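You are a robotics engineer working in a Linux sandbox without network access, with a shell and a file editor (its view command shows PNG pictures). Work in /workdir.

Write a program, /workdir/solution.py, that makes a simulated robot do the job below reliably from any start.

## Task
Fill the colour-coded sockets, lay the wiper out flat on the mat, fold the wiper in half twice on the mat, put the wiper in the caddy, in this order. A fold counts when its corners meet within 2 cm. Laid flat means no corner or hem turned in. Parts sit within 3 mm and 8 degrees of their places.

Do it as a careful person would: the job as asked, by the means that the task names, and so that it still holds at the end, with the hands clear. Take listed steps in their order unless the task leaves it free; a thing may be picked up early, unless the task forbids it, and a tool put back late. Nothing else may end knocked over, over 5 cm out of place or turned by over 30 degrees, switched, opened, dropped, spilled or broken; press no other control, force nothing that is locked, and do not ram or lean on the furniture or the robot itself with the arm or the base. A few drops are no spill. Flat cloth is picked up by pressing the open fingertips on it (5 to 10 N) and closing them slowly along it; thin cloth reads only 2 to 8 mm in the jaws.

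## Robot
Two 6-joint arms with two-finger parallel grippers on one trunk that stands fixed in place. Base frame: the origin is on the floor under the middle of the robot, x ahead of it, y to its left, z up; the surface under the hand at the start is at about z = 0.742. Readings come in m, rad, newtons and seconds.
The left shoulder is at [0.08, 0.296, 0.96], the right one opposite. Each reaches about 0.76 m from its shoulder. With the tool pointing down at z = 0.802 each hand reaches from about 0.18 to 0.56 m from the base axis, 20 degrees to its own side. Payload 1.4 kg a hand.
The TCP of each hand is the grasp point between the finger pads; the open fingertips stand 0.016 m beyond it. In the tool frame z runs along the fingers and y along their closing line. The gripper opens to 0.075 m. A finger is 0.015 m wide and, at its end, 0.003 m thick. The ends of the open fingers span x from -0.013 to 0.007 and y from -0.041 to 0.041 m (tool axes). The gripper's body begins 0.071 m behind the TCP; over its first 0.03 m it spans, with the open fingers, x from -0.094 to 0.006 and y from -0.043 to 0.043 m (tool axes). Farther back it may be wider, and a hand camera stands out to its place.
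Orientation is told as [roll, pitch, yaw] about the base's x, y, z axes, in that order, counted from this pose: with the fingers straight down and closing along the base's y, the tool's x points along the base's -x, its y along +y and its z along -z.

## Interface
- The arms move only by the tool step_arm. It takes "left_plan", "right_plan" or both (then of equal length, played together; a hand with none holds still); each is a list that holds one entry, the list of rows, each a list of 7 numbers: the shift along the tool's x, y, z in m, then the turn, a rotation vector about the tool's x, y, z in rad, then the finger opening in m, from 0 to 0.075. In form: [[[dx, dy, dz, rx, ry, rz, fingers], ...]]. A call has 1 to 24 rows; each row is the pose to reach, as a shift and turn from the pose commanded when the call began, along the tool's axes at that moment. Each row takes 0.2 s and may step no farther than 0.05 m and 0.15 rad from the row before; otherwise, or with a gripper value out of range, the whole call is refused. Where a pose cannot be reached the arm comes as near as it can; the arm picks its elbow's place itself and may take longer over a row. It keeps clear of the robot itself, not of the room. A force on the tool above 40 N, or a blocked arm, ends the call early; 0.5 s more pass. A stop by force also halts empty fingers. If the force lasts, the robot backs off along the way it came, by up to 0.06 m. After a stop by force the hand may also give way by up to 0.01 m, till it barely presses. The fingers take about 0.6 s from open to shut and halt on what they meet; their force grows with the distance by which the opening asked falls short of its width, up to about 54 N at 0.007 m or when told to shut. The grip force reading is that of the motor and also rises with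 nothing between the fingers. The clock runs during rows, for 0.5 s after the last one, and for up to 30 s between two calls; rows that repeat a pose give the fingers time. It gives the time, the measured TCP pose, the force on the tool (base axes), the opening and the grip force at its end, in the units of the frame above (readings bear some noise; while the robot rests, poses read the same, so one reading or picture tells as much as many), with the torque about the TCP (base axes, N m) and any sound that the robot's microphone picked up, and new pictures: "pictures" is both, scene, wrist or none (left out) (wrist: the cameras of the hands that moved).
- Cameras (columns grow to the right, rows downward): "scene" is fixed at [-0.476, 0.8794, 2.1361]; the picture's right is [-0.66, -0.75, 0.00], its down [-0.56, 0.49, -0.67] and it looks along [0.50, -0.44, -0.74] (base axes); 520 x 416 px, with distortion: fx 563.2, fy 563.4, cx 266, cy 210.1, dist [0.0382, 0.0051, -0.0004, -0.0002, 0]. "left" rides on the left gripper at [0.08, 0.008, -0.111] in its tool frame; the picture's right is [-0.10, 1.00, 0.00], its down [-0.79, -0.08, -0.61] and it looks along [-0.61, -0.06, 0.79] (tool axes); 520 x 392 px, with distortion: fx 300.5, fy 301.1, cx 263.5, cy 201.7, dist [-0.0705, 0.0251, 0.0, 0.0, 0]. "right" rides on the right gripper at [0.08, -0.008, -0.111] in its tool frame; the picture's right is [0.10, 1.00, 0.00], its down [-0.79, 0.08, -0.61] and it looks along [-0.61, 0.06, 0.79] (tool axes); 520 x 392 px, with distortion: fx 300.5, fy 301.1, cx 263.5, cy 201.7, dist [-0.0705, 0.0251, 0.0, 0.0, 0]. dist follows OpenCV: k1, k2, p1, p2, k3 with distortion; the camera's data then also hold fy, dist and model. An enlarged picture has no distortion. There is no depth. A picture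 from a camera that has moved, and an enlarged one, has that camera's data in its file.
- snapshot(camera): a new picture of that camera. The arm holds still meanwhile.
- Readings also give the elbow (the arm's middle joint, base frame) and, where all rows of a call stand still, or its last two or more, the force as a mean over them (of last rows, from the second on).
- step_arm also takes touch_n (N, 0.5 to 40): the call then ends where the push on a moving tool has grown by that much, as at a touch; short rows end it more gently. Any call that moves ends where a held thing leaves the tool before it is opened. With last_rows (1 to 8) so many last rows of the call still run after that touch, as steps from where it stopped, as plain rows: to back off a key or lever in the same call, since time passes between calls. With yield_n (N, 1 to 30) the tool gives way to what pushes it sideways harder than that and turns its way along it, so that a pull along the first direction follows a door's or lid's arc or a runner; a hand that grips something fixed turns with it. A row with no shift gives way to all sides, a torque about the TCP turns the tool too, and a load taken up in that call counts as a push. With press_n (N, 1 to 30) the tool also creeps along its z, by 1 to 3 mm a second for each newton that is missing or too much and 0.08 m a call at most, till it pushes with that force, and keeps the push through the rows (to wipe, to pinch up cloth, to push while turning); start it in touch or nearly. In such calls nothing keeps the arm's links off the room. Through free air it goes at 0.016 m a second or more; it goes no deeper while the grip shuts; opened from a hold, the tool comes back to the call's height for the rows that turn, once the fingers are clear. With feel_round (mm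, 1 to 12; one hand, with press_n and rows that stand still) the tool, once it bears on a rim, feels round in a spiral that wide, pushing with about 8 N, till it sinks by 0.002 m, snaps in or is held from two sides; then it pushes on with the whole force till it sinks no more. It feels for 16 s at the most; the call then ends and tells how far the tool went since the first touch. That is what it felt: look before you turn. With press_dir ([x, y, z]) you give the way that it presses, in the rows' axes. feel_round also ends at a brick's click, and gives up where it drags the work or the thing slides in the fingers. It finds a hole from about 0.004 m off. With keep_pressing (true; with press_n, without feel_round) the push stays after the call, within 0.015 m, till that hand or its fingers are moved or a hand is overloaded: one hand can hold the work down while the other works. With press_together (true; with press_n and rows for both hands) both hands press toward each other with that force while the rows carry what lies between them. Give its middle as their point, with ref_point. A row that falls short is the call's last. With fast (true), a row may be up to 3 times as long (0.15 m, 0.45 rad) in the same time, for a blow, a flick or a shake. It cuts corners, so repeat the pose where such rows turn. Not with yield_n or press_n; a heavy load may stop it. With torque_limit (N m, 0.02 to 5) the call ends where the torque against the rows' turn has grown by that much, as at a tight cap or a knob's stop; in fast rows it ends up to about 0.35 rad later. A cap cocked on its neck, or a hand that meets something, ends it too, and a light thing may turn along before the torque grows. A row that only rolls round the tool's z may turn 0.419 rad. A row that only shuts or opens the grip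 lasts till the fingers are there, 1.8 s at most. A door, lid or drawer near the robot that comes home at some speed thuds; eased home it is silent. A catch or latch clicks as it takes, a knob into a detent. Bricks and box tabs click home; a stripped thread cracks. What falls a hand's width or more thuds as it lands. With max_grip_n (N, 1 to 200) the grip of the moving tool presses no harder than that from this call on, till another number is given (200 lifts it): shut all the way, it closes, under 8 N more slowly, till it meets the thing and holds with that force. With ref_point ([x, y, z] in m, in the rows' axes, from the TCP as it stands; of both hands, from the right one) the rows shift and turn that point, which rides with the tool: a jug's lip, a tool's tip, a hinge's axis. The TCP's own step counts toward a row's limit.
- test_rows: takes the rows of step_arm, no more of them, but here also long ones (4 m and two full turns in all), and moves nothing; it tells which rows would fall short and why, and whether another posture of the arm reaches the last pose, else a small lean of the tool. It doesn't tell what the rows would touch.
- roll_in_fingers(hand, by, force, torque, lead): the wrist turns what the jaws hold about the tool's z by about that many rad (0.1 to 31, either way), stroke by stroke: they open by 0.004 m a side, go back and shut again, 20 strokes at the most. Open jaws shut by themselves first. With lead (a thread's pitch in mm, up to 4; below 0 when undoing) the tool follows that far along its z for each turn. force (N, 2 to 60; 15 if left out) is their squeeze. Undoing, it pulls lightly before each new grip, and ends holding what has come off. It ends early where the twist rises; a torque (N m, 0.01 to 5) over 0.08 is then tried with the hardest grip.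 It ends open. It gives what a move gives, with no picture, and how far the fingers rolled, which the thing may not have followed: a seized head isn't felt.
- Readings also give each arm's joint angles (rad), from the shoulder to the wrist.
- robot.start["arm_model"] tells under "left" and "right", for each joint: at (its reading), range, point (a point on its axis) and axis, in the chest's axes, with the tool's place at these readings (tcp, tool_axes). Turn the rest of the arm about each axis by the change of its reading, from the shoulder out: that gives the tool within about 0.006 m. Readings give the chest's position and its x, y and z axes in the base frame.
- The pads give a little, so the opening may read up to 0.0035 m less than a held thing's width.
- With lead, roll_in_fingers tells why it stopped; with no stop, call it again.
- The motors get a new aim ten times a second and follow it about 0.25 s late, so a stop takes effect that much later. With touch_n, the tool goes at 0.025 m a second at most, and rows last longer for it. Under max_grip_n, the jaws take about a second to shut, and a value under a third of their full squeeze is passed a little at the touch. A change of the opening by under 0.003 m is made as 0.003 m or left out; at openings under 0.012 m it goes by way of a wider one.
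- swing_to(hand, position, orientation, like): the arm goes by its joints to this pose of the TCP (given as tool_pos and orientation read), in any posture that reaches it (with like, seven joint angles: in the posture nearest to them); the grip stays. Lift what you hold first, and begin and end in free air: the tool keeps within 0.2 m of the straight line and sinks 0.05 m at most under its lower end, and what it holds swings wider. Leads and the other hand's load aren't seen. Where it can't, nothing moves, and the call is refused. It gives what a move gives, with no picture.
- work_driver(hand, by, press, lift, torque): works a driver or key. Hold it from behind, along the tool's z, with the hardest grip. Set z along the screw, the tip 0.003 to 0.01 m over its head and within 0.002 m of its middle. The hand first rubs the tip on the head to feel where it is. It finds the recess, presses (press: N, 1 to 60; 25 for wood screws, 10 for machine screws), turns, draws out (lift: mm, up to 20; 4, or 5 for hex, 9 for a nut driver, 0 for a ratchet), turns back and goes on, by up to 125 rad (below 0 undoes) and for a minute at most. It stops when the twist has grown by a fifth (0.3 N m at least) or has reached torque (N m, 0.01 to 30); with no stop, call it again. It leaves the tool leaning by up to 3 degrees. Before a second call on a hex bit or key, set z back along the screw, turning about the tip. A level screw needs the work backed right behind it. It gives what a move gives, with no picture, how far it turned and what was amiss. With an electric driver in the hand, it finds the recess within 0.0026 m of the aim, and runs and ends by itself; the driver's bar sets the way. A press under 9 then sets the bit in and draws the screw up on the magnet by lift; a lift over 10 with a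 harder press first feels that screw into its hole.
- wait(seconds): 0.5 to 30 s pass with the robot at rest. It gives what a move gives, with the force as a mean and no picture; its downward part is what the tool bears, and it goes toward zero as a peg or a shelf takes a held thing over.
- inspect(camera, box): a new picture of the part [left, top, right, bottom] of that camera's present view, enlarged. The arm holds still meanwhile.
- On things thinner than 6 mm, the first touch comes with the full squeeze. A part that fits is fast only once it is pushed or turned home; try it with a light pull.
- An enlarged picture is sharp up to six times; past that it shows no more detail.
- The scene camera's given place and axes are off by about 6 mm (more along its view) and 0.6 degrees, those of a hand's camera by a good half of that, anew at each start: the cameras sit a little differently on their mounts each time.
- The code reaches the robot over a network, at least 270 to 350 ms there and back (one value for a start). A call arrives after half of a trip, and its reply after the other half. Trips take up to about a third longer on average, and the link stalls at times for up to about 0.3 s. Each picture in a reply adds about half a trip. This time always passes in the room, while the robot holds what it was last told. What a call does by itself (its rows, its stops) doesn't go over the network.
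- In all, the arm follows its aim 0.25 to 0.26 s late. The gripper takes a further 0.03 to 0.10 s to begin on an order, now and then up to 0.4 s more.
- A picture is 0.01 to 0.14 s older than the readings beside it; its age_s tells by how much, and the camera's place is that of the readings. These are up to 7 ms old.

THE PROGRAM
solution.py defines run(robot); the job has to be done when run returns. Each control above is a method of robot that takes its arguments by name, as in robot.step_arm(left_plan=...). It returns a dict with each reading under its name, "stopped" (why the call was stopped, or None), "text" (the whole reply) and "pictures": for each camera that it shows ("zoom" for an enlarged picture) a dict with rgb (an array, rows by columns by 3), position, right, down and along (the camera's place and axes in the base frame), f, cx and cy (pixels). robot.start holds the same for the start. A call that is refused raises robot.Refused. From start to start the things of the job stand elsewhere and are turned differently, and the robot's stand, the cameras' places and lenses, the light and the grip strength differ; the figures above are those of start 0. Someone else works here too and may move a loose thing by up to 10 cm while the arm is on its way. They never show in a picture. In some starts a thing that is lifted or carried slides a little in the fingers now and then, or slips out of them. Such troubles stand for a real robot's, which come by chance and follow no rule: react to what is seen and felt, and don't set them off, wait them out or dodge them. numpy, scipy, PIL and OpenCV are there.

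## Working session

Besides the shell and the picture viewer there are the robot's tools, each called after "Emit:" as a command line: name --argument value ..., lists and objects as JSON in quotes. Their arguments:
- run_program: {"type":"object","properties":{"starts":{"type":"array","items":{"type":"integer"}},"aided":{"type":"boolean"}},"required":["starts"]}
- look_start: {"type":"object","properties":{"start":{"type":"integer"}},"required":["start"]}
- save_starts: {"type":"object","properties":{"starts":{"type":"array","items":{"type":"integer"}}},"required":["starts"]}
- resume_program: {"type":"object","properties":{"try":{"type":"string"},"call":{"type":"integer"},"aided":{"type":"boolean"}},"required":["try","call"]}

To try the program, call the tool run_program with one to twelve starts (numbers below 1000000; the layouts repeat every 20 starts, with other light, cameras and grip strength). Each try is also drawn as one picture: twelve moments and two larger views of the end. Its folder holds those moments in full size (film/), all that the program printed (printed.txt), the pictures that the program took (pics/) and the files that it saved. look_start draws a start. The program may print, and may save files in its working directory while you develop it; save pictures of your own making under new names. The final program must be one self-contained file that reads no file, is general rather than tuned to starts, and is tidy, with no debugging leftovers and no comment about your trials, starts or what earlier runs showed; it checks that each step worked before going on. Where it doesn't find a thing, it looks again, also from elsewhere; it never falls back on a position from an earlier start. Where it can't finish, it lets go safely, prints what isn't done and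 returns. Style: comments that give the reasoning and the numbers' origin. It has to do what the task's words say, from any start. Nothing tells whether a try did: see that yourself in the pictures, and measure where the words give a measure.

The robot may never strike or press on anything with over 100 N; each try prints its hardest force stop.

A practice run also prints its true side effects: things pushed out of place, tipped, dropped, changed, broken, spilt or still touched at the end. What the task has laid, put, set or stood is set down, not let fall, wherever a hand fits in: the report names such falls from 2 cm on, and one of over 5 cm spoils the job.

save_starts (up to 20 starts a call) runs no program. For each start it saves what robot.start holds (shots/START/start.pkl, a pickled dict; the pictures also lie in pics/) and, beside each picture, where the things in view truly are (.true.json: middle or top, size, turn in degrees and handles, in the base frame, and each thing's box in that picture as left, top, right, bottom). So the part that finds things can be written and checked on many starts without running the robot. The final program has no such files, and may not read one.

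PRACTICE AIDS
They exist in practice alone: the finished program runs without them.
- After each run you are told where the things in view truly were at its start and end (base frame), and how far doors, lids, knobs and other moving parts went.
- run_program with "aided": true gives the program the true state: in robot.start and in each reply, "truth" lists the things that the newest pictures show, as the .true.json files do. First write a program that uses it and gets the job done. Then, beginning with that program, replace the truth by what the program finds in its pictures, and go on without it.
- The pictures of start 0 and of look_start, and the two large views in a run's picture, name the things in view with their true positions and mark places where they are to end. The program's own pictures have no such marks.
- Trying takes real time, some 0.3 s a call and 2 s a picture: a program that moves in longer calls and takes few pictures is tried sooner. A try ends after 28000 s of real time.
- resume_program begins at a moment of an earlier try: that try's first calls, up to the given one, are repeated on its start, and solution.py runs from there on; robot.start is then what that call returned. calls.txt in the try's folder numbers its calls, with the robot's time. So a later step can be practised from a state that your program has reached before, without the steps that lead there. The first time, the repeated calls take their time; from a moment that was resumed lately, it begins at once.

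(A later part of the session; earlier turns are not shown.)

```bash
cd /workdir && cat dev.py ecloth.py e5.py e13.py e14.py mk.sh
```

```text
# ======================= DEV =======================
import pickle, time as _time, traceback, glob, os
np.set_printoptions(linewidth=200, suppress=True, precision=4)
class Tap:
    def __init__(s, robot): s._r=robot; s.start=robot.start; s.Refused=robot.Refused; s.log=[('start',{},robot.start)]; s.truth={}; s._t(robot.start); s.base=0
    def _t(s,o):
        for t in o.get('truth',[]) or []: s.truth[t['name']+('_top' if 'top' in t else '')]=t
    def __getattr__(s,n):
        def f(**k):
            o=getattr(s._r,n)(**k); s.log.append((n,k,o)); s._t(o); return o
        return f
def _key(o): return np.r_[o['time_s']*0.01,o['left_joint angles'],o['right_joint angles']]
def checkpoint(rig,tag):
    r=rig.robot; o=r.wait(seconds=0.5); rig.robot=None
    n=r.base+len(r.log)-1
    blob=pickle.dumps((rig,r.start,r.truth,n,tag)); rig.robot=r
    f='/workdir/tmp/states/%d_%d'%(_time.time()*1000,os.getpid())
    open(f+'.pkl','wb').write(blob); np.save(f+'.npy',_key(o)); print('CP',tag,n,'t',round(o['time_s']))
def _rebind():
    import sys,types
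    m=sys.modules.get(Rig.__module__)
    if m is None or getattr(m,'Rig',None) is not Rig:
        m=types.ModuleType(Rig.__module__); m.__dict__.update(globals()); sys.modules[Rig.__module__]=m
def begin(tap):
    _rebind()
    if tap.start['time_s']<0.01:
        rig=Rig(tap); rig.tag='start'; return rig
    k=_key(tap.start); fs=sorted(glob.glob('/workdir/tmp/states/*.npy'))[::-1]
    d=[np.abs(np.load(f)-k).max() for f in fs]; f=fs[int(np.argmin(d))]
    now=tap.start; exact=min(d)<0.002
    if not exact:
        sp=tap._r.snapshot(camera='scene')['pictures']['scene']['position']
        for f in fs:
            rig,start,truth,n,tag=pickle.load(open(f[:-4]+'.pkl','rb'))
            if dist(rig.scene.p,sp)<1e-3: break
        else: raise SystemExit('no state')
        print('loose state',tag)
    rig,start,truth,n,tag=pickle.load(open(f[:-4]+'.pkl','rb'))
    tap.start=start; tap.truth={**truth,**tap.truth}; tap.base=n; rig.robot=tap; rig.tag=tag if exact else 'loose'
    for a in rig.arms:
        a.read(now); a.anchored=exact
        if not exact: a.command=a.read_p,a.read_R; a.gap=a.width
    return rig
def variant():
    n=int(open('/workdir/tmp/variant').read()); open('/workdir/tmp/variant','w').write(str(n+1)); print('variant',n); return n
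def offset(rig): return rig.mat-np.array(rig.robot.truth['mat_top']['top'][:2])
def peek(rig,c=None,half=0.3):
    c=at(rig.mat+[-0.05,0],0.75) if c is None else c; p=rig.scene; u,v=p.pixel(c); w=p.f*half/((c-p.p)@p.R[:,2])
    rig.robot.inspect(camera='scene',box=[int(max(u-w,0)),int(max(v-0.8*w,0)),int(min(u+w,520)),int(min(v+0.8*w,416))])
    t=rig.robot.truth.get('wiper')
    if t: return np.array(t['own_corners'])[:,:2]+offset(rig)
def tell(rig,tag,c=None,half=0.3):
    W=peek(rig,c,half); t=rig.robot.truth['wiper']; z=np.array(t['own_corners'])[:,2]-MAT_Z
    print(tag,np.round(np.c_[W,z]*1000).astype(int).tolist(),'top',round((t['top_z']-MAT_Z)*1000),t['lies_open'],'sides',np.round(dist(W,np.roll(W,1,0))*1000).astype(int),'gaps',[round(a.width*1000,1) for a in rig.arms])
    return W
_CAMS=[]; _look=Rig.look
def _spy(rig,arm,box=None):
    c=_look(rig,arm,box); r=rig.robot
    _CAMS.append(dict(cam=dict(c.__dict__),arm=arm.name,pose=arm.pose,width=arm.width,mount=arm.mount(),mat=rig.mat,truth=dict(r.truth),n=r.base+len(r.log)-1,note=getattr(rig,'note',''),zoom=box is not None)); return c
Rig.look=_spy
def run(robot):
    tap=Tap(robot)
    try: experiment(tap)
    except Exception: traceback.print_exc(limit=-3)
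    finally: pickle.dump([(n,k,{a:b for a,b in o.items() if a!='pictures'}) for n,k,o in tap.log],open('log.pkl','wb')); pickle.dump(_CAMS,open('cams.pkl','wb'))
def ground(R,z=MAT_Z):
    return z+0.001+0.007*abs(R[2,0])
def reach(arm,xy,yaw,z=MAT_Z,least=0.0):
    for t in np.arange(least,0.66,0.05):
        if arm.ease(at(xy,z),tool(yaw,t))>0.03 and arm.ease(at(xy,z+0.05),tool(yaw,t))>0.02: return tool(yaw,t)
    raise Unfinished(f'no reach {arm.name} {xy} {yaw}')
def pinch(rig,goals,g0=0.03,force=7,n=8,z=MAT_Z):
    rig.fly({a:(at(xy,0.79),R,g0) for a,(xy,R) in goals.items()})
    rig.fly({a:(at(xy,ground(R,z)+0.008),R,g0) for a,(xy,R) in goals.items()},pace=0.015)
    P={}
    for a,(xy,R) in goals.items():
        p=at(xy+0.7*(xy-a.pose[0][:2]),ground(R,z))
        P[a]=[(p,R,g0,force*s) for s in (0,0.3,0.6,1,1)]+[(p,R,g,force) for g in np.linspace(g0,0,n+1)[1:]]+[(p,R,0,force)]*4+[(p,R,0,force*s) for s in (0.5,0)]
    print('pinch',rig.follow(P),[(np.round((a.pose[0]-at(xy,MAT_Z))*1000,1),a.width) for a,(xy,R) in goals.items()])
def snaps(rig):
    for a in rig.arms: rig.look(a)
def slerp(R0,R1,s): return R0@turn(s*rotvec(R0.T@R1))
def pinch2(rig,goals,g0=0.03,force=7,n=8,z=MAT_Z):
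    """goals: arm -> (xy of the middle at the start, R, shift while closing)"""
    rig.fly({a:(at(xy,0.79),R,g0) for a,(xy,R,d) in goals.items()})
    rig.fly({a:(at(xy,ground(R,z)+0.01),R,g0) for a,(xy,R,d) in goals.items()},pace=0.015)
    P={}
    for a,(xy,R,d) in goals.items():
        p=at(xy+0.7*(xy-a.pose[0][:2]),ground(R,z)); d=at(d,0)
        P[a]=[(p,R,g0,force*s) for s in (0,0.3,0.6,1,1)]+[(p+s*d,R,g0*(1-s),force) for s in np.linspace(0,1,n+1)[1:]]+[(p+d,R,0,force)]*4+[(p+d,R,0,force*s) for s in (0.5,0)]
    print('pinch',rig.follow(P),[(np.round((a.pose[0]-at(xy+d,MAT_Z))*1000).tolist(),a.width) for a,(xy,R,d) in goals.items()])
def pinch3(rig,goals,g0=0.04,force=7,n=10,z=MAT_Z):
    rig.fly({a:(at(xy,0.79),R,g0) for a,(xy,R) in goals.items()})
    rig.fly({a:(at(xy,ground(R,z)+0.01),R,g0) for a,(xy,R) in goals.items()},pace=0.015)
    P={}
    for a,(xy,R) in goals.items():
        p=at(xy+0.7*(xy-a.pose[0][:2]),ground(R,z))
        P[a]=[(p,R,g0,force*s) for s in (0,0.3,0.6,1,1)]+[(p,R,g0*(1-s),force) for s in np.linspace(0,1,n+1)[1:]]+[(p,R,0,force)]*3+[(p,R,0,force*s) for s in (0.5,0)]
    print('pinch',rig.follow(P),[(np.round((a.pose[0]-at(xy,MAT_Z))*1000).tolist(),a.width) for a,(xy,R) in goals.items()])
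def arc(p0,p1,R0,R1,peak,zend,n=20):
    L=dist(p0,p1)/2; P=[]
    for s in np.linspace(0,1,n+1)[1:]:
        k=(1-np.cos(np.pi*s))/2
        h=L*peak*(0.5*np.sin(np.pi*s)+0.5*(1-abs(2*k-1)))
        P.append((at(p0+k*(p1-p0),MAT_Z+0.005+zend*s+h),slerp(R0,R1,k),0))
    return P
def view(rig,a,xy,z=0.93,yaw=0.5):
    rig.fly({a:(at(xy,z),tool(yaw),OPEN)}); c=rig.look(a); park(rig,a); return c
def laypath(p0,d,L,R,zend=0.006,extra=0.03,n=16):
    """from hanging at p0 (xy) along d"""
    P=[]
    for s in np.linspace(0,1,n+1)[1:]:
        P.append((at(p0+d*s*(L+extra),MAT_Z+zend+(L+0.012-zend)*(1-s)),R,0))
    return P
def slide(rig,arm,a,yaw0,b,yaw1,F=3,gap=OPEN,tilt=None):
    R0=reach(arm,a,yaw0) if tilt is None else tool(yaw0,tilt); R1=reach(arm,b,yaw1) if tilt is None else tool(yaw1,tilt)
    rig.fly({arm:(at(a,0.79),R0,gap)}); rig.fly({arm:(at(a,ground(R0)+0.01),R0,gap)},pace=0.015)
    P=[(at(a,ground(R0)),R0,gap,F*s) for s in (0,0.5,1,1)]
    n=int(max(dist(a,b)/0.015,abs(yaw1-yaw0)/0.08))+1
    for s in np.linspace(0,1,n+1)[1:]:
        R=slerp(R0,R1,s); P.append((at(a+s*(b-a),ground(R)),R,gap,F))
    P+=[P[-1]]*2
    print('slide',rig.follow({arm:P}),np.round((arm.pose[0]-at(b,MAT_Z))*1000),arm.force)
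    rig.fly({arm:(at(b,0.79),R1,gap)},pace=0.015)
def outline(rig):
    peek(rig); t=rig.robot.truth['wiper']; C=np.array(t['corners'])[:,:2]+offset(rig); c=C.mean(0)
    return np.array([C[np.argmax((C-c)@d)] for d in ((-1,1),(-1,-1),(1,-1),(1,1))])
def pinch4(rig,goals,g0=0.04,force=7,n=10,z=MAT_Z):
    rig.fly({a:(at(xy,0.79),R,g0) for a,(xy,R) in goals.items()})
    rig.fly({a:(at(xy,ground(R,z)+0.01),R,g0) for a,(xy,R) in goals.items()},pace=0.015)
    P={}
    for a,(xy,R) in goals.items():
        p=at(xy+0.7*(xy-a.pose[0][:2]),ground(R,z))
        P[a]=[(p,R,g0,force*s) for s in (0,0.3,0.6,1,1)]+[(p,R,g0*(1-s),force) for s in np.linspace(0,1,n+1)[1:]]+[(p,R,0,force)]*3+[(p,R,0,force*s) for s in (0.5,0)]
    rig.follow({a:p[:5] for a,p in P.items()}); print('press',[(np.round((a.pose[0]-at(xy,MAT_Z))*1000).tolist(),a.force.tolist()) for a,(xy,R) in goals.items()])
    print('pinch',rig.follow({a:p[5:] for a,p in P.items()}),[(np.round((a.pose[0]-at(xy,MAT_Z))*1000).tolist(),a.width) for a,(xy,R) in goals.items()])
def corners(rig):
    rig.robot.inspect(camera='scene',box=[200,150,320,250]); W=np.array(rig.robot.truth['wiper']['own_corners']); return W[[3,0,1,2]]*1000
def show(rig,tag):
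    W=corners(rig); print(tag,'x',(W[:3,0]-W[3,0]).round(),'y',(W[:3,1]-W[3,1]).round(),'z',(W[:,2]-742).round(),'max',round(dist(W[:,None],W).max()),'top',round((rig.robot.truth['wiper']['top_z']-MAT_Z)*1e3))
def pinch5(rig,G,g0,F):
    rig.fly({a:(at(xy,0.775),R,g0) for a,(xy,R) in G.items()})
    rig.fly({a:(at(xy,ground(R)+0.01),R,g0) for a,(xy,R) in G.items()},pace=0.015)
    S={a:(at(xy+0.7*(xy-a.pose[0][:2]),ground(R)),R) for a,(xy,R) in G.items()}; g=g0
    for _ in range(5):
        s=rig.follow({a:[(*S[a],g,F*k) for k in (0,0.3,0.6,1,1)]+[(*S[a],w,F) for w in np.linspace(g,0,int(g/0.0052)+2)[1:]]+[(*S[a],0,F)]*3 for a in G})
        if not s: break
        print('stop',s[:30],[a.force[2] for a in G]); g=min(a.width for a in G)
    return S
def unpinch(rig,S,g0,F):
    rig.follow({a:[(*S[a],w,F) for w in np.linspace(0,g0,11)[1:]]+[(*S[a],g0,F*k) for k in (1,0.5,0)]+[(at(S[a][0],0.775),S[a][1],g0)] for a in S})
def experiment(tap):
    rig=begin(tap); r,l=rig.right,rig.left
    v=variant()
    W=peek(rig); g0=0.04
    G={}
    if v==0:
        for a,far,near in ((l,W[3],W[0]),(r,W[2],W[1])):
            xy=(far+near)/2+np.array([0,-a.side])*0.025; G[a]=(xy,tool(-np.pi/2*a.side,0.35))
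    else:
        G[r]=(W.mean(0),tool(np.pi/2,0.1))
    pinch3(rig,G,g0); tell(rig,'pinched')
    L=0.169-g0/2
    rig.fly({a:(at(xy,MAT_Z+L+0.012),R,0) for a,(xy,R) in G.items()},pace=0.012)
    rig.fly({a:(at(xy+[0.08,0],MAT_Z+L+0.012),R,0) for a,(xy,R) in G.items()},pace=0.012,hold=3); tell(rig,'up')
    P={a:laypath(xy+[0.08,0],np.array([-1,0]),L,R) for a,(xy,R) in G.items()}
    print(rig.follow(P)); tell(rig,'down'); snaps(rig)
    rig.grip({a:0.04 for a in G},rows=4); snaps(rig)
    rig.fly({a:(p[-1][0]+[0,0,0.06],p[-1][1],None) for a,p in P.items()},pace=0.015)
    park(rig,l,r); tell(rig,'folded')
    view(rig,r,rig.mat+[-0.1,0])
    checkpoint(rig,'fold1')
def corners(rig):
    rig.robot.inspect(camera='scene',box=[200,150,320,250]); W=np.array(rig.robot.truth['wiper']['own_corners']); return W[[3,0,1,2]]*1000
def show(rig,tag):
    W=corners(rig); print(tag,'x',(W[:3,0]-W[3,0]).round(),'y',(W[:3,1]-W[3,1]).round(),'z',(W[:,2]-742).round(),'max',round(dist(W[:,None],W).max()),'top',round((rig.robot.truth['wiper']['top_z']-MAT_Z)*1e3))
def pinch5(rig,G,g0,F):
    rig.fly({a:(at(xy,0.775),R,g0) for a,(xy,R) in G.items()})
    rig.fly({a:(at(xy,ground(R)+0.01),R,g0) for a,(xy,R) in G.items()},pace=0.015)
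    S={a:(at(xy+0.7*(xy-a.pose[0][:2]),ground(R)),R) for a,(xy,R) in G.items()}; g=g0
    for _ in range(5):
        s=rig.follow({a:[(*S[a],g,F*k) for k in (0,0.3,0.6,1,1)]+[(*S[a],w,F) for w in np.linspace(g,0,int(g/0.0052)+2)[1:]]+[(*S[a],0,F)]*3 for a in G})
        if not s: break
        print('stop',s[:30],[a.force[2] for a in G]); g=min(a.width for a in G)
    return S
def unpinch(rig,S,g0,F):
    rig.follow({a:[(*S[a],w,F) for w in np.linspace(0,g0,11)[1:]]+[(*S[a],g0,F*k) for k in (1,0.5,0)]+[(at(S[a][0],0.775),S[a][1],g0)] for a in S})
def experiment(tap):
    rig=begin(tap); r,l=rig.right,rig.left
    v=variant(); roll,zend,early,travel=VAR[v]
    g0,F,tilt,i0,i1=0.072,13,0.5,0.015,0.025
    for k in range(4):
        C=outline(rig); a,b=(C[0]+C[3])/2,(C[1]+C[2])/2; n=unit(a-b); u=-across(n)
        G={l:(a-n*i0,tool(angle_of(-n),tilt)),r:(b+n*i1,tool(angle_of(n),tilt))}; d=-u; pre=-0.10*d
        S=pinch5(rig,G,g0,F); print('w',l.width,r.width); rig.look(l)
        if l.width>0.0062 or k==3: break
        unpinch(rig,S,g0,F)
    rig.follow({a:[(*S[a],0,F*k) for k in (0.5,0)] for a in S})
    H=0.13; ax=np.cross(UP,at(d,0))
    def poly(pts,step=0.012):
        pts=np.array(pts,float); rows=[]
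        for a,b in zip(pts,pts[1:]):
            m=int(max(dist(a[:2],b[:2])/step,abs(a[2]-b[2])/0.1))+1; rows+=list(np.linspace(a,b,m+1)[1:])
        return {a:[(at(xy+pre+d*s,MAT_Z+h),turn(ax*ro)@R,0) for s,h,ro in rows] for a,(xy,R) in G.items()}
    rig.fly({a:(at(xy,MAT_Z+H),R,0) for a,(xy,R) in G.items()},pace=0.012)
    rig.fly({a:(at(xy+pre,MAT_Z+H),R,0) for a,(xy,R) in G.items()},pace=0.02,hold=2); show(rig,'up'); rig.look(l)
    P=poly([(0,H,0),(0.08,0.05,roll*early),(0.125,0.025,roll),(0.15,zend,roll),(travel,zend,roll)])
    s=rig.follow(P); show(rig,'down'+(s or '')); rig.look(l)
    rig.grip({a:0.028 for a in G},rows=3); rig.look(l)
    rig.fly({a:(P[a][-1][0]+at(d*0.055,0.045),P[a][-1][1],None) for a in G},pace=0.012)
    rig.fly({a:(at(P[a][-1][0][:2]+d*0.03+n*a.side*0.03,0.85),G[a][1],None) for a in G}); show(rig,'end')
    park(rig,l); rig.fly({r:(at(C.mean(0)+[-0.06,0],0.88),tool(0.3),OPEN)}); rig.look(r); checkpoint(rig,'fold2')
VAR=[(0.75,0.015,0.3,0.18),(0.75,0.015,1,0.18),(0.75,0.02,0,0.18)]
def experiment(tap):
    rig=begin(tap); r,l=rig.right,rig.left
    F,g0=10,0.072
    for inset,gs in ((0.084,(0.045,0.02)),(0.035,(0.035,0.0))):
        C=outline(rig); a,b=(C[0]+C[3])/2,(C[1]+C[2])/2; n=unit(a-b); u=-across(n); W0=corners(rig)
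        xy=b+n*inset; R=tool(angle_of(n),0.6)
        rig.fly({r:(at(xy,0.78),R,g0),l:(at(a+n*0.03,0.79),tool(angle_of(-n),0.7),OPEN)})
        rig.fly({r:(at(xy,ground(R)+0.01),R,g0),l:(at(a+n*0.03,0.765),tool(angle_of(-n),0.7),OPEN)},pace=0.015)
        p=at(xy+0.7*(xy-r.pose[0][:2]),ground(R)); g=g0
        rig.follow({r:[(p,R,g0,F*k) for k in (0,0.3,0.6,1,1)]})
        def rep(t,s=None): W=corners(rig); rig.look(l); print(t,s or '',r.width,'in',((W-W0)[:,0]*[1,1,-1,-1]).round(),'y',(W-W0)[:,1].round(),'top',round((rig.robot.truth['wiper']['top_z']-MAT_Z)*1e3))
        for g1 in gs:
            s=rig.follow({r:[(p,R,w,F) for w in np.linspace(g,g1,7)[1:]]+[(p,R,g1,F)]*2}); g=g1; rep(f'closed {g1}',s)
        if g>0:
            rig.follow({r:[(p,R,g,0),(p+0.004*UP,R,g)]}); rig.follow({r:[(p+0.006*UP,R,0.045),(p+0.008*UP,R,0.07),(p+0.03*UP,R,0.07),(p+0.05*UP,R,0.07)]}); rep('off')
            rig.follow({r:[(p+0.02*UP,R,0.045),(p,R,0.045),(p,R,0.045,F/2),(p,R,0.045,F)]+[(p,R,w,F) for w in np.linspace(0.045,0.075,7)]+[(p,R,0.075,0),(p+0.03*UP,R,0.075)]}); rep('flat')
        else:
            for h in (0.02,0.04):
                s=rig.follow({r:[(p+h*UP,R,0)]*3}); rep(f'lift {h}',s)
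#!/bin/bash
# mk.sh exp.py... -> solution.py with the dev harness ; lib.py for offline use
cat src/[1-8]*.py > lib.py
cat lib.py dev.py "$@" > solution.py
python3 -m py_compile solution.py
```

```bash
cd /workdir && cat src/15_vision.py src/30_mat.py src/50_parts.py
```

```text
# ---------------------------------------------------------------------------------------------
# Colours and edges
# ---------------------------------------------------------------------------------------------

def tints(rgb):
    """log(red / green) and log(green / blue): light and shade change them little."""
    red, green, blue = np.moveaxis(np.log(np.asarray(rgb, np.float32) + 8), -1, 0)
    return red - green, green - blue


def colour_masks(rgb):
    """Where a picture shows each of the five colours of the code.

    Their tints are about: red (1, 0.3), green (-0.5, 0.6), blue (-0.3, -0.4), yellow (0.3, 1),
    brown (0.25, 0.45).  Brown lies so near the table's (0.13, 0.22) that it is judged against it.
    """
    a, b = tints(smooth(rgb, 0.7))
    table = (a > 0.03) & (a < 0.2) & (b > 0.1) & (b < 0.32) & (rgb[..., 0] > 90)
    table_a, table_b = (np.median(a[table]), np.median(b[table])) if table.mean() > 0.03 else (0.13, 0.22)
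    warmer = 0.5 * (a - table_a) + 0.87 * (b - table_b)
    yellow = (b > 0.48) & (a > 0.05) & (b - a > 0.3)
    return {"red": (a > 0.5) & (a > b), "green": (a < -0.08) & (b > 0.25), "blue": b < -0.17, "yellow": yellow,
            "brown": (warmer > 0.12) & (b <= 0.6) & (a > 0.35 * b) & (a < 1.1 * b)}


def edge_profile(camera, pixels, normals, reach):
    """How sharply the colour changes along each normal, at half-pixel steps within `reach`."""
    if not hasattr(camera, "shades"):
        rgb = smooth(camera.rgb, 0.8)
        camera.shades = np.stack([0.7 * np.log(rgb.mean(-1) + 8), *tints(rgb)], -1)
    steps = np.arange(-reach - 1, reach + 1.01, 0.5)
    spots = pixels[:, None] + steps[:, None] * normals[:, None]
    shades = sample(camera.shades, spots)
    seen = sample(camera.clear, spots) > 0.99
    change = np.linalg.norm(shades[:, 4:] - shades[:, :-4], axis=-1)
    return steps[2:-2], change * (seen[:, 4:] & seen[:, :-4])


def fit_edges(camera, model, guess, spread, reaches):
    """Fits a wire model to the edges in a picture.

    model(x) gives points on its edges and points a little farther along them.  x stays near `guess`
    by `spread`; edges are sought within each of `reaches` (m) in turn.  Returns x and the share
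    of the points in view that lie on an edge.
    """
    guess, spread = np.array(guess, float), np.array(spread, float)
    x, share = guess, 0.0
    for reach in reaches:
        points, onward = model(x)
        pixels = camera.pixel(points)
        normals = unit(across(camera.pixel(onward) - pixels) + 1e-9)
        scale = camera.f / np.median(dist(points, camera.p))        # pixels per metre
        steps, change = edge_profile(camera, pixels, normals, max(2, round(reach * scale)))
        # Of two edges the nearer is the likelier, however strong the other is.
        peaks = (change[:, 1:-1] >= change[:, :-2]) & (change[:, 1:-1] > change[:, 2:]) & (change[:, 1:-1] > 0.04)
        worth = peaks * np.sqrt(np.minimum(change[:, 1:-1], 0.4)) * (1 - 0.5 * (steps[1:-1] / steps[-1]) ** 2)
        best, each = worth.argmax(1) + 1, np.arange(len(pixels))
        low, top, high = (change[each, best + k] for k in (-1, 0, 1))
        offsets = steps[best] + 0.25 * (high - low) / np.maximum(2 * top - low - high, 1e-6)
        found = worth.any(1)
        if found.sum() < 12:
            return x, 0.0
        targets = (pixels + offsets[:, None] * normals)[found]
        width = max(0.5, 0.2 * reach * scale)

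        def gaps(x):
            return ((camera.pixel(model(x)[0][found]) - targets) * normals[found]).sum(1)

        def misfit(z):
            # Neighbouring points err alike, so each counts for a third.  Far ones are other edges.
            u = gaps(guess + z * spread) / width
            return np.r_[u / np.sqrt(3 * (1 + u * u / 2)), z]

        x = guess + spread * least_squares(misfit, (x - guess) / spread, diff_step=None, max_nfev=6).x
        in_view = (sample(camera.clear, pixels) > 0.99).sum()
        share = (np.abs(gaps(x)) < max(0.8, 0.0004 * scale)).sum() / max(in_view, found.sum())
    return x, share


# ---------------------------------------------------------------------------------------------
# The mat: its printed grid is the ruler by which both arms are calibrated
# ---------------------------------------------------------------------------------------------

MAT_HALF = np.array([0.235, 0.21])      # 9 by 8 cells and a border of 1 cm
CELL = 0.05
GRID_PHASE = np.array([CELL / 2, 0.0])  # with 9 cells along x, the middle lies between two lines


def mat_colour(rgb, strict=1.15):
    red, green, blue = np.moveaxis(np.asarray(rgb, np.float32), -1, 0)
    return (green > strict * red + 3) & (blue > (0.5 + strict / 2) * red + 3) & (green > 0.8 * blue)


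def table_colour(rgb):
    red, green, blue = np.moveaxis(np.asarray(rgb, np.float32), -1, 0)
    return (red > 1.1 * blue) & (green > 1.03 * blue) & (green > 0.7 * red) & (red > 0.95 * green) & (red > 80)


def grid_line_pixels(rgb):
    """Sub-pixel points on the mat's thin bright lines, and the lines' directions there."""
    grey = smooth(rgb[..., :2].mean(-1), 1.2)
    gx, gy = cv2.Sobel(grey, -1, 1, 0) / 8, cv2.Sobel(grey, -1, 0, 1) / 8
    xx, yy, xy = (cv2.Sobel(grey, -1, *order) / 4 for order in ((2, 0), (0, 2), (1, 1)))
    bend = (xx + yy) / 2 - np.hypot((xx - yy) / 2, xy)          # strongly negative across a bright line
    normal = 0.5 * np.arctan2(2 * xy, xx - yy) + np.pi / 2
    nx, ny = np.cos(normal), np.sin(normal)
    crest = -(gx * nx + gy * ny) / np.minimum(bend, -1e-3)
    good = ~grown(~mat_colour(cv2.medianBlur(rgb, 11)), 1) & (bend < -1.2)
    good &= np.maximum(np.abs(crest * nx), np.abs(crest * ny)) < 0.55
    good[:3] = good[-3:] = good[:, :3] = good[:, -3:] = False
    v, u = np.nonzero(good)
    return np.stack([u + (crest * nx)[good], v + (crest * ny)[good]], 1), np.stack([-ny[good], nx[good]], 1)


def fit_grid(camera, middle):
    """The camera as the grid shows it, given the mat's middle; None if too little grid is seen.

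    The grid repeats, so the place returned is the fitting one nearest to the camera's given place.
    """
    pixels, tangents = grid_line_pixels(camera.rgb)
    if len(pixels) < 400:
        return None
    rays = unit(camera.ray(pixels))
    normals = unit(np.cross(rays, camera.ray(pixels + tangents)))
    fixed = (np.abs(normals[:, 0]) < np.abs(normals[:, 1])).astype(int)    # the coordinate a line holds fixed

    # The turn first: each straight piece spans a plane with the camera that must hold the x or y axis.
    usable = np.abs(normals[:, :2]).min(1) < 0.3
    cells = np.round(pixels).astype(int)
    planes, runs, weights, straight = [], [], [], np.zeros(len(pixels), bool)
    for axis in (0, 1):
        chosen = np.nonzero(usable & (fixed == axis))[0]
        mask = np.zeros(camera.rgb.shape[:2], np.uint8)
        mask[cells[chosen, 1], cells[chosen, 0]] = 1
        pieces = cv2.connectedComponents(mask)[1][cells[chosen, 1], cells[chosen, 0]]
        for piece in np.nonzero(np.bincount(pieces) >= 12)[0]:
            members = chosen[pieces == piece]
            _, spread, vt = np.linalg.svd(rays[members], full_matrices=False)
            if spread[2] / np.sqrt(len(members)) < 0.5 / camera.f:
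                planes.append(vt[2])
                runs.append(1 - axis)
                weights.append(min(len(members), 50) / 30)
                straight[members] = True
    if min(runs.count(0), runs.count(1)) < 6:
        return None
    planes, w = np.array(planes), np.zeros(3)
    for scale in (0.05, 0.01):
        w = least_squares(lambda w: (planes @ turn(w).T)[np.arange(len(runs)), runs] * weights, w,
                          loss="cauchy", f_scale=scale).x

    # Then the height at which the lines fall 5 cm apart, and their phase.
    keep = straight & ((rays @ turn(w).T)[:, 2] < -0.3)
    pixels, tangents, rays, fixed = pixels[keep], tangents[keep], rays[keep], fixed[keep]
    each = np.arange(len(rays))

    def slope(w, rays):
        d = rays @ turn(w).T
        return (d[:, :2] / -d[:, 2:])[each, fixed]

    s = slope(w, rays)
    heights = camera.p[2] - MAT_Z + np.arange(-0.025, 0.025, 0.001)
    waves = np.exp(2j * np.pi * heights[:, None] * s / CELL) / (1 + s * s)
    sums = np.stack([waves[:, fixed == axis].sum(1) for axis in (0, 1)], 1)
    best = np.abs(sums).sum(1).argmax()
    origin = middle + GRID_PHASE
    shift = wrap(origin - np.angle(sums[best]) / (2 * np.pi) * CELL - camera.p[:2], CELL)
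    step = np.r_[shift, MAT_Z + heights[best] - camera.p[2], w]

    # Last, all six together, on distances in pixels.
    per_pixel = heights[best] * np.abs(slope(w, camera.ray(pixels + across(tangents))) - s) + 1e-5

    def misfit(step):
        p = camera.p + step[:3]
        return wrap((p[:2] - origin)[fixed] + (p[2] - MAT_Z) * slope(step[3:], rays), CELL) / per_pixel

    for scale in (2.0, 0.5):
        step = least_squares(misfit, step, loss="cauchy", f_scale=scale, x_scale=0.01).x
    good = np.abs(misfit(step)) < 1
    p = camera.p + step[:3]
    lines = np.round(((p[:2] - origin)[fixed] + (p[2] - MAT_Z) * slope(step[3:], rays)) / CELL)
    counts = [np.unique(lines[good & (fixed == axis)], return_counts=True)[1] for axis in (0, 1)]
    if good.mean() < 0.85 or min((c > 25).sum() for c in counts) < 3:
        return None
    return camera.nudged(step)


def mat_evidence(cameras, middle):
    """By how many whole cells the mat's middle is off, judged from where mat and bare table are seen."""
    points = plane_grid(middle, MAT_HALF + 3 * CELL, 0.005)
    votes = np.zeros(points.shape[:2])
    for camera in cameras:
        rgb = cv2.medianBlur(camera.rgb, 5)
        votes += camera.sample(mat_colour(rgb, 1.3).astype(float) - table_colour(rgb), at(points, MAT_Z))
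    shifts = plane_grid((0, 0), 3 * CELL, CELL).reshape(-1, 2)
    scores = [votes[(np.abs(points - middle - shift) < MAT_HALF).all(-1)].sum() for shift in shifts]
    return shifts[np.argmax(scores)]


def find_fingertips(arm, cameras):
    """The directions in which a camera sees its own fingertips, from enlarged pictures over the mat."""
    # The fingers are grey and stay put.  The mat is teal, and its lines and glare are bright and move.
    greys = [(tints(rgb)[0] > -0.12) & (rgb[..., 1] < 150) for rgb in (smooth(c.rgb, 1) for c in cameras)]
    finger = opened(np.mean(greys, axis=0) > 0.7, 2)
    found = []
    for u, v in np.round(arm.camera_at(np.zeros(3), np.eye(3), cameras[0]).pixel(APEXES)).astype(int):
        # The mount is off by up to 8 mm, which is 40 enlarged pixels.
        left, top = max(u - 55, 0), max(v - 50, 0)
        pieces = ndimage.label(finger[top:v + 70, left:u + 55])[0]
        rows, columns = np.nonzero((pieces > 0) & (pieces == np.bincount(pieces[-1], minlength=2)[1:].argmax() + 1))
        # A tip is about 20 pixels wide, 15 below its end; anything else is a misreading.
        if len(rows) < 200 or rows.min() < 5 or not 12 < (rows == rows.min() + 15).sum() < 30:
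            return None
        found.append([left + columns[rows < rows.min() + 5].mean(), top + rows.min() - 0.5])
    return cameras[0].ray(found) @ cameras[0].R


def park(rig, *arms):
    """Takes hands up and out to their own sides, where they hide nothing and are in nobody's way."""
    rig.fly({arm: (np.array([0.27, 0.42 * arm.side, 0.93]), tool(0), None) for arm in arms})


def calibrate(rig):
    """Finds the mat and, from pictures of its grid, the errors of both arms and their cameras."""
    park(rig, *rig.arms)
    scene = Camera(rig.robot.snapshot(camera="scene")["pictures"]["scene"])
    points = plane_grid((0.45, 0.0), (0.4, 0.6), 0.01)
    seen = opened(scene.sample(mat_colour(cv2.medianBlur(scene.rgb, 5), 1.3), at(points, MAT_Z)) > 0.5, 2)
    # If the scene camera can't see it, the first views are aimed at the table ahead.
    middle = np.percentile(points[seen], [3, 97], axis=0).mean(0) if seen.sum() > 200 else np.array([0.45, 0.0])

    # Ahead, to the arm's side, height, yaw toward the other side, tilt and roll: views that turn
    # each wrist joint both ways.  The later ones stand in for views that show too little grid.
    views = [(-0.17, 0.04, 0.94, 0.3, 0.0, 0.0), (-0.03, 0.10, 0.88, 0.7, 0.45, 0.0),
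             (-0.08, 0.06, 0.87, 1.45, 0.15, 0.15), (-0.16, -0.02, 0.87, 1.0, -0.1, -0.2),
             (-0.17, 0.12, 0.86, -0.2, 0.15, 0.15), (-0.11, 0.08, 0.87, 0.6, 0.0, 0.0),
             (-0.14, 0.0, 0.92, 0.8, 0.1, 0.0), (-0.2, 0.1, 0.9, 0.3, 0.2, -0.1), (-0.1, 0.14, 0.9, 1.1, 0.2, 0.0)]
    for arm in (rig.right, rig.left):
        cameras, tips = [], []
        between_tips = arm.camera_at(np.zeros(3), np.eye(3)).pixel(APEXES).mean(0)
        for ahead, aside, z, yaw, tilt, roll in views:
            p = at(middle + [ahead, aside * arm.side], z)
            R = tool(-yaw * arm.side, tilt, roll * arm.side)
            for _ in range(8):          # a view that is out of reach is taken from nearer by
                if arm.ease(p, R) < 0.05:
                    p[:2] -= 0.015 * heading(arm.outward(p))
            p[0] = max(p[0], 0.27)      # keeps the camera off the robot's own deck
            if arm.ease(p, R) < 0.02:
                continue
            rig.fly({arm: (p, R, OPEN)}, hold=1)
            camera = rig.look(arm)
            seen = fit_grid(camera, middle)
            if seen is None:
                continue
            if not cameras:
                # The first view settles which cell is which.  For the first arm it also places the
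                # mat, and with that the frame in which everything else is measured.
                if rig.mat is None:
                    middle = middle - (seen.p - camera.p)[:2]
                    seen = seen.placed(at(camera.p, seen.p[2]), seen.R)
                    middle = rig.mat = middle + mat_evidence([seen], middle)
                else:
                    seen = seen.placed(seen.p - at(mat_evidence([seen], middle), 0), seen.R)
            cameras.append(seen)
            arm.learn(seen)
            if len(cameras) >= 3:
                tips.append(rig.look(arm, np.r_[between_tips - [108, 81], between_tips + [108, 81]]))
            if len(cameras) >= 6:
                arm.apex_rays = find_fingertips(arm, tips)
                if arm.apex_rays is not None:
                    break
        if len(cameras) < 4 or np.any(np.abs(mat_evidence(cameras, middle)) > CELL / 2):
            raise Unfinished(f"the {arm.name} camera can't make out the mat's grid")
        arm.refit()
        park(rig, arm)


# ---------------------------------------------------------------------------------------------
# The parts and the caddy, and how they are found
# ---------------------------------------------------------------------------------------------

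class Part:
    """A round part.  Its pose is its foot's middle and the direction from there to its top."""

    def __init__(self, name, colour, rings, paint, crisp):
        self.name, self.colour = name, colour
        self.rings = np.array(rings) / 1000     # (height, radius) from the foot up
        self.paint = paint                      # between rings: 1 the code's colour, 0 another, 2 either
        self.crisp = crisp                      # the rings that show as sharp edges
        self.radius, self.height = self.rings[0, 1], self.rings[-1, 0]
        painted = [self.rings[i:i + 2, 0] for i, kind in enumerate(paint) if kind == 1]
        self.middle = (np.min(painted) + np.max(painted)) / 2
        self.foot = self.axis = None
        self.seated = False
        self.mishaps = 0

    def circles(self, camera, foot, axis, angles):
        """Points on all rings, at angles counted from the side that faces the camera."""
        side = unit(np.cross(axis, camera.p - foot))
        spokes = np.cos(angles)[..., None] * np.cross(side, axis) + np.sin(angles)[..., None] * side
        return foot + self.rings[:, :1, None] * axis + self.rings[:, 1:, None] * spokes

    def wire(self, camera, foot, axis):
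        """Its outline and the near halves of its rings, as fit_edges takes them."""
        away = np.linalg.norm(np.cross(axis, camera.p - foot))
        rim = np.arccos(np.minimum(self.rings[:, 1:] / away, 0.9))       # where the view grazes each ring
        arcs = [self.circles(camera, foot, axis, rim * np.linspace(-0.9, 0.9, 17) + d)[self.crisp] for d in (0, 0.01)]
        sides = self.circles(camera, foot, axis, rim * [-1, 1])
        edges = [[points.reshape(-1, 3) for points in arcs]]
        for i, length in enumerate(np.diff(self.rings[:, 0])):
            shares = np.linspace(0, 1, int(length / 0.002) + 2)[1:-1, None, None]
            edges.append([(sides[i] + (shares + d) * (sides[i + 1] - sides[i])).reshape(-1, 3) for d in (0, 0.01)])
        return tuple(np.concatenate(points) for points in zip(*edges))

    def surface(self):
        """Points about 1 cm apart on the part where it now is."""
        heights = np.linspace(0, self.height, 9)
        radii = np.interp(heights, *self.rings.T)
        side = unit(np.cross(self.axis, [0.3, 0.5, 0.8]))
        spokes = turn(np.linspace(0, 2 * np.pi, 10, endpoint=False)[:, None] * self.axis) @ side
        spokes = np.r_[spokes, np.zeros((1, 3))]
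        return (self.foot + heights[:, None, None] * self.axis + radii[:, None, None] * spokes).reshape(-1, 3)

    def sunk(self):
        """What shows of it when it stands in its socket."""
        other = copy.copy(self)
        other.rings = np.maximum(self.rings, [STRIP_Z - TRAY_Z, 0])
        return other

    def overlap(self, camera, foot, axis):
        """How well (0 to 1) a pose explains where a picture shows this part's colour.

        Also gives the share of the part that is in view, and the shift (pixels) that would help.
        """
        if not hasattr(camera, "colours"):
            camera.colours = colour_masks(camera.rgb)
        rings = camera.pixel(self.circles(camera, foot, axis, np.linspace(0, 2 * np.pi, 12, endpoint=False)))
        margin = 0.3 * np.ptp(rings[0], axis=0).max()
        low = np.clip(rings.min((0, 1)) - margin, 0, camera.clear.shape[::-1]).astype(int)
        high = np.clip(rings.max((0, 1)) + margin, 0, camera.clear.shape[::-1]).astype(int)
        if not camera.inside(rings).any():
            return 0.0, 0.0, np.zeros(2)
        drawn = np.zeros((high - low)[::-1], np.uint8)
        for i in range(len(self.paint))[::1 if (camera.p - foot) @ axis > self.middle else -1]:    # far ones first
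            hull = cv2.convexHull(np.round((rings[i:i + 2].reshape(-1, 2) - low) * 16).astype(np.int32))
            cv2.fillConvexPoly(drawn, hull, self.paint[i], shift=4)
        window = np.s_[low[1]:high[1], low[0]:high[0]]
        counts = camera.clear[window] & (drawn != 2)
        expected, seen = counts & (drawn == 1), counts & camera.colours[self.colour][window]
        pieces = ndimage.label(seen)[0]
        touching = np.unique(pieces[seen & (drawn > 0)])
        if len(touching):       # a patch that stands apart is another thing, such as the socket's label
            seen = np.isin(pieces, touching)
        in_view = sample(camera.clear, rings).mean() ** 2
        if not expected.any() or not seen.any():
            return 0.0, in_view, np.zeros(2)
        # The best shift lays the most of the colour where it belongs.
        half = np.array(drawn.shape) // 3
        pattern = np.float32([0, 1, 0.4])[drawn]
        fits = cv2.matchTemplate(np.pad(seen, np.c_[half, half]).astype(np.float32), pattern, cv2.TM_CCORR)
        shift = (np.argwhere(fits > 0.98 * fits.max()).mean(0) - half)[::-1]
        return (expected & seen).sum() / (expected | seen).sum(), in_view, shift

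    def pose_at(self, xy, floor, direction=None):
        """Standing at xy, or lying with its coloured middle there and its top toward a direction."""
        if direction is None:
            return at(xy, floor), UP
        axis = at(heading(direction), 0)
        return at(xy, floor + self.radius) - self.middle * axis, axis

    def centred(self, camera, foot, axis, limit):
        """Slides a pose level, by `limit` at most, onto the colour in a picture: (match, in view, foot)."""
        middle = start = foot + self.middle * axis
        for rounds in range(3):
            match, in_view, shift = self.overlap(camera, middle - self.middle * axis, axis)
            if match < 0.05 or rounds == 2:
                return match, in_view, middle - self.middle * axis
            step = at(camera.on_plane(camera.pixel(middle) + shift, start[2]) - start[:2], 0)
            middle = start + step * min(1, limit / (np.linalg.norm(step) + 1e-9))

    def refined(self, camera, foot, axis, limit=0.006):
        """A nearly known pose on a level floor, fitted to one picture: (score, foot, axis)."""
        foot = self.centred(camera, foot, axis, limit)[2]
        middle = self.middle * axis

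        def pose(x):
            turned = turn([0, 0, x[2]])
            return foot + [x[0], x[1], 0] + middle - turned @ middle, turned @ axis

        x, share = fit_edges(camera, lambda x: self.wire(camera, *pose(x)), [0, 0, 0], [0.003, 0.003, 0.2],
                             [0.004, 0.002, 0.001])
        return (self.overlap(camera, *pose(x))[0] + share) / 2, *pose(x)

    def locate(self, cameras, floor_at):
        """The pose, standing or lying, that agrees best with all the pictures; two Nones if none does.

        From one place a standing part can look like a lying one; from two it can't.
        """
        matches = []
        for camera in cameras:
            self.overlap(camera, camera.p + camera.R[:, 2], UP)
            mask = opened(camera.colours[self.colour] & camera.clear, 1)
            _, _, stats, middles = cv2.connectedComponentsWithStats(mask.astype(np.uint8))
            for area, pixel in zip(stats[1:, cv2.CC_STAT_AREA], middles[1:]):
                distance = dist(at(camera.on_plane(pixel, TABLE_Z), TABLE_Z), camera.p)
                # The colour shows over 1.5 to 30 square cm, whichever way a part faces.
                if distance > 0.6 or not 1.5e-4 < area * (distance / camera.f) ** 2 < 30e-4:
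                    continue
                for floor in {floor_at(camera.on_plane(pixel, TABLE_Z + z)) for z in (0.01, 0.025, 0.04)}:
                    for direction in (None, *np.arange(0, 2 * np.pi, np.pi / 8)):
                        xy = camera.on_plane(pixel, floor + (self.middle if direction is None else self.radius))
                        foot, axis = self.pose_at(xy, floor, direction)
                        match, in_view, foot = self.centred(camera, foot, axis, 0.02)
                        if match > 0.35 and in_view > 0.5 and floor_at(foot + self.middle * axis) == floor:
                            # Views agree to 5 mm.  A pose that few of them show starts with a doubt.
                            votes = [self.centred(other, foot, axis, 0.005)[:2] for other in cameras] + [(0.3, 0.4)]
                            votes, weights = np.transpose(votes)
                            matches.append((votes @ weights / weights.sum() + 0.1 * axis[2], camera, foot, axis))
        # The colour alone doesn't tell top from foot; the edges of the whole shape do.
        fits = []
        for agreement, camera, foot, axis in sorted(matches, key=lambda match: -match[0])[:6]:
            score, foot, axis = self.refined(camera, foot, axis)
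            fits.append((agreement + score, foot, axis))
        score, foot, axis = max(fits, key=lambda fit: fit[0], default=(0, None, None))
        return (foot, axis) if score > 0.95 else (None, None)       # true matches reach 1.2 to 1.8


def kit():
    """The five parts, measured in close pictures (mm)."""
    gauge = [(0, 9.9), (44, 9.9), (45, 5.5), (65, 5.5)], (1, 1, 0), [0, 1, 3]
    return [Part("wax stick", "blue", [(0, 11.4), (34.7, 11.4), (61, 11.4)], (0, 1), [0, 1, 2]),
            Part("red gauge", "red", *gauge), Part("green gauge", "green", *gauge),
            Part("tip brush", "brown", [(0, 11), (48.5, 11), (49.5, 8), (71, 9.7)], (1, 1, 2), [0, 1]),
            Part("oil dropper", "yellow", [(0, 13.5), (24, 13.5), (44, 13.5), (52, 13.5), (63, 6.5), (84, 2.7)],
                 (1, 2, 1, 1, 0), [0, 4])]


STRIP_Z = TABLE_Z + 0.024       # the top of the socket strip and of the tray's rim
TRAY_Z = TABLE_Z + 0.004        # the floor of the tray and of the sockets
PITCH = 0.04
LABEL_HALF = np.array([0.005, 0.013])
LABEL_AHEAD = -0.024            # from its socket, along the caddy
CADDY_BOX = np.array([[-0.033, -0.108], [0.297, 0.108]])    # from the middle socket: along, across
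TRAY_BOX = np.array([[0.031, -0.1], [0.289, 0.1]])


def find_labels(camera):
    """The colour labels in a picture, as (colour, place, direction of the long side)."""
    points = plane_grid(camera.on_plane(camera.pixel(camera.p + camera.R[:, 2]), STRIP_Z), 0.3, 0.001)
    pixels = camera.pixel(at(points, STRIP_Z)).astype(np.float32)
    a, b = tints(cv2.remap(camera.rgb, pixels, None, cv2.INTER_LINEAR))
    seen = cv2.remap(camera.clear.astype(np.uint8), pixels, None, cv2.INTER_NEAREST) > 0
    pieces = ndimage.label(opened((np.hypot(a, b) > 0.2) & seen, 1))[0]
    labels = []
    for number, window in enumerate(ndimage.find_objects(pieces), 1):
        piece = pieces[window] == number
        if 170 < piece.sum() < 400:         # 26 by 10 mm, give or take the blur
            spots = points[window][piece]
            spread, axes = np.linalg.eigh(np.cov(spots.T))
            if np.all(np.abs(np.sqrt(3 * spread) - LABEL_HALF) < 0.0017) and piece.sum() > 1e7 * np.sqrt(spread.prod()):
                u, v = np.median(a[window][piece]), np.median(b[window][piece])
                colour = "blue" if v < -0.15 else "green" if u < 0 else "red" if u > v else \
                    "yellow" if v > 0.58 else "brown"
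                labels.append((colour, spots.mean(0), axes[:, 1]))
    return labels


class Caddy:
    """The caddy's pose, given by its middle socket and the direction from there into the tray."""

    def __init__(self):
        self.origin, self.yaw = None, 0.0
        self.slots = None       # for each colour, how many pitches its socket lies to the left of the middle

    def place(self, local, pose=None):
        x, y, yaw = (*self.origin, self.yaw) if pose is None else pose
        local = np.asarray(local, float)
        return [x, y] + local[..., :1] * heading(yaw) + local[..., 1:] * across(heading(yaw))

    def local(self, xy):
        return (np.asarray(xy)[..., :2] - self.origin) @ np.c_[heading(self.yaw), across(heading(self.yaw))]

    def socket(self, part):
        return self.place([0, self.slots[part.colour] * PITCH])

    def within(self, box, xy, margin=0.0):
        local = self.local(xy)
        return ((local > box[0] - margin) & (local < box[1] + margin)).all(-1)

    def read_code(self, cameras):
        """Finds the row of five labels, and which colour is where; says whether it could."""
        labels = [label for camera in cameras for label in find_labels(camera)]
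        for _, middle, along in labels:
            along = along * np.sign(along[1])       # the caddy's front faces the robot
            row = {}
            for colour, place, _ in labels:
                slot = round((place - middle) @ along / PITCH)
                if abs(slot) <= 2 and dist(place, middle + slot * PITCH * along) < 0.008:
                    row[colour] = slot
            if sorted(row.values()) == [-2, -1, 0, 1, 2]:
                self.slots = row
                return any([self.sight(camera) for camera in cameras])
        return False

    def sight(self, camera):
        """Takes the pose from a picture that shows two labels or more; says whether it did."""
        labels = find_labels(camera)
        poses = []
        for colour, place, along in labels:
            for other, there, _ in labels:
                gap = (self.slots[other] - self.slots[colour]) * PITCH
                if gap > 0 and abs(dist(place, there) - gap) < 0.004 and abs(unit(there - place) @ along) > 0.97:
                    yaw = angle_of(there - place) - np.pi / 2
                    poses.append((gap, *self.place([-LABEL_AHEAD, -self.slots[colour] * PITCH], (*place, yaw)), yaw))
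        if not poses:
            return False
        *origin, self.yaw = max(poses)[1:]
        self.origin = np.array(origin)
        return True

    def wire(self, pose):
        """The outlines of the labels, as fit_edges takes them."""
        corners = LABEL_HALF * [[-1, -1], [-1, 1], [1, 1], [1, -1], [-1, -1]]
        ring = np.concatenate([np.linspace(a, b, count)[1:-1]
                               for a, b, count in zip(corners, corners[1:], (12, 7, 12, 7))])
        onward = ring + 0.001 * (np.abs(ring) < LABEL_HALF - 1e-6)
        middles = np.array([[[LABEL_AHEAD, slot * PITCH]] for slot in self.slots.values()])
        return tuple(at(self.place((middles + points).reshape(-1, 2), pose), STRIP_Z) for points in (ring, onward))
```

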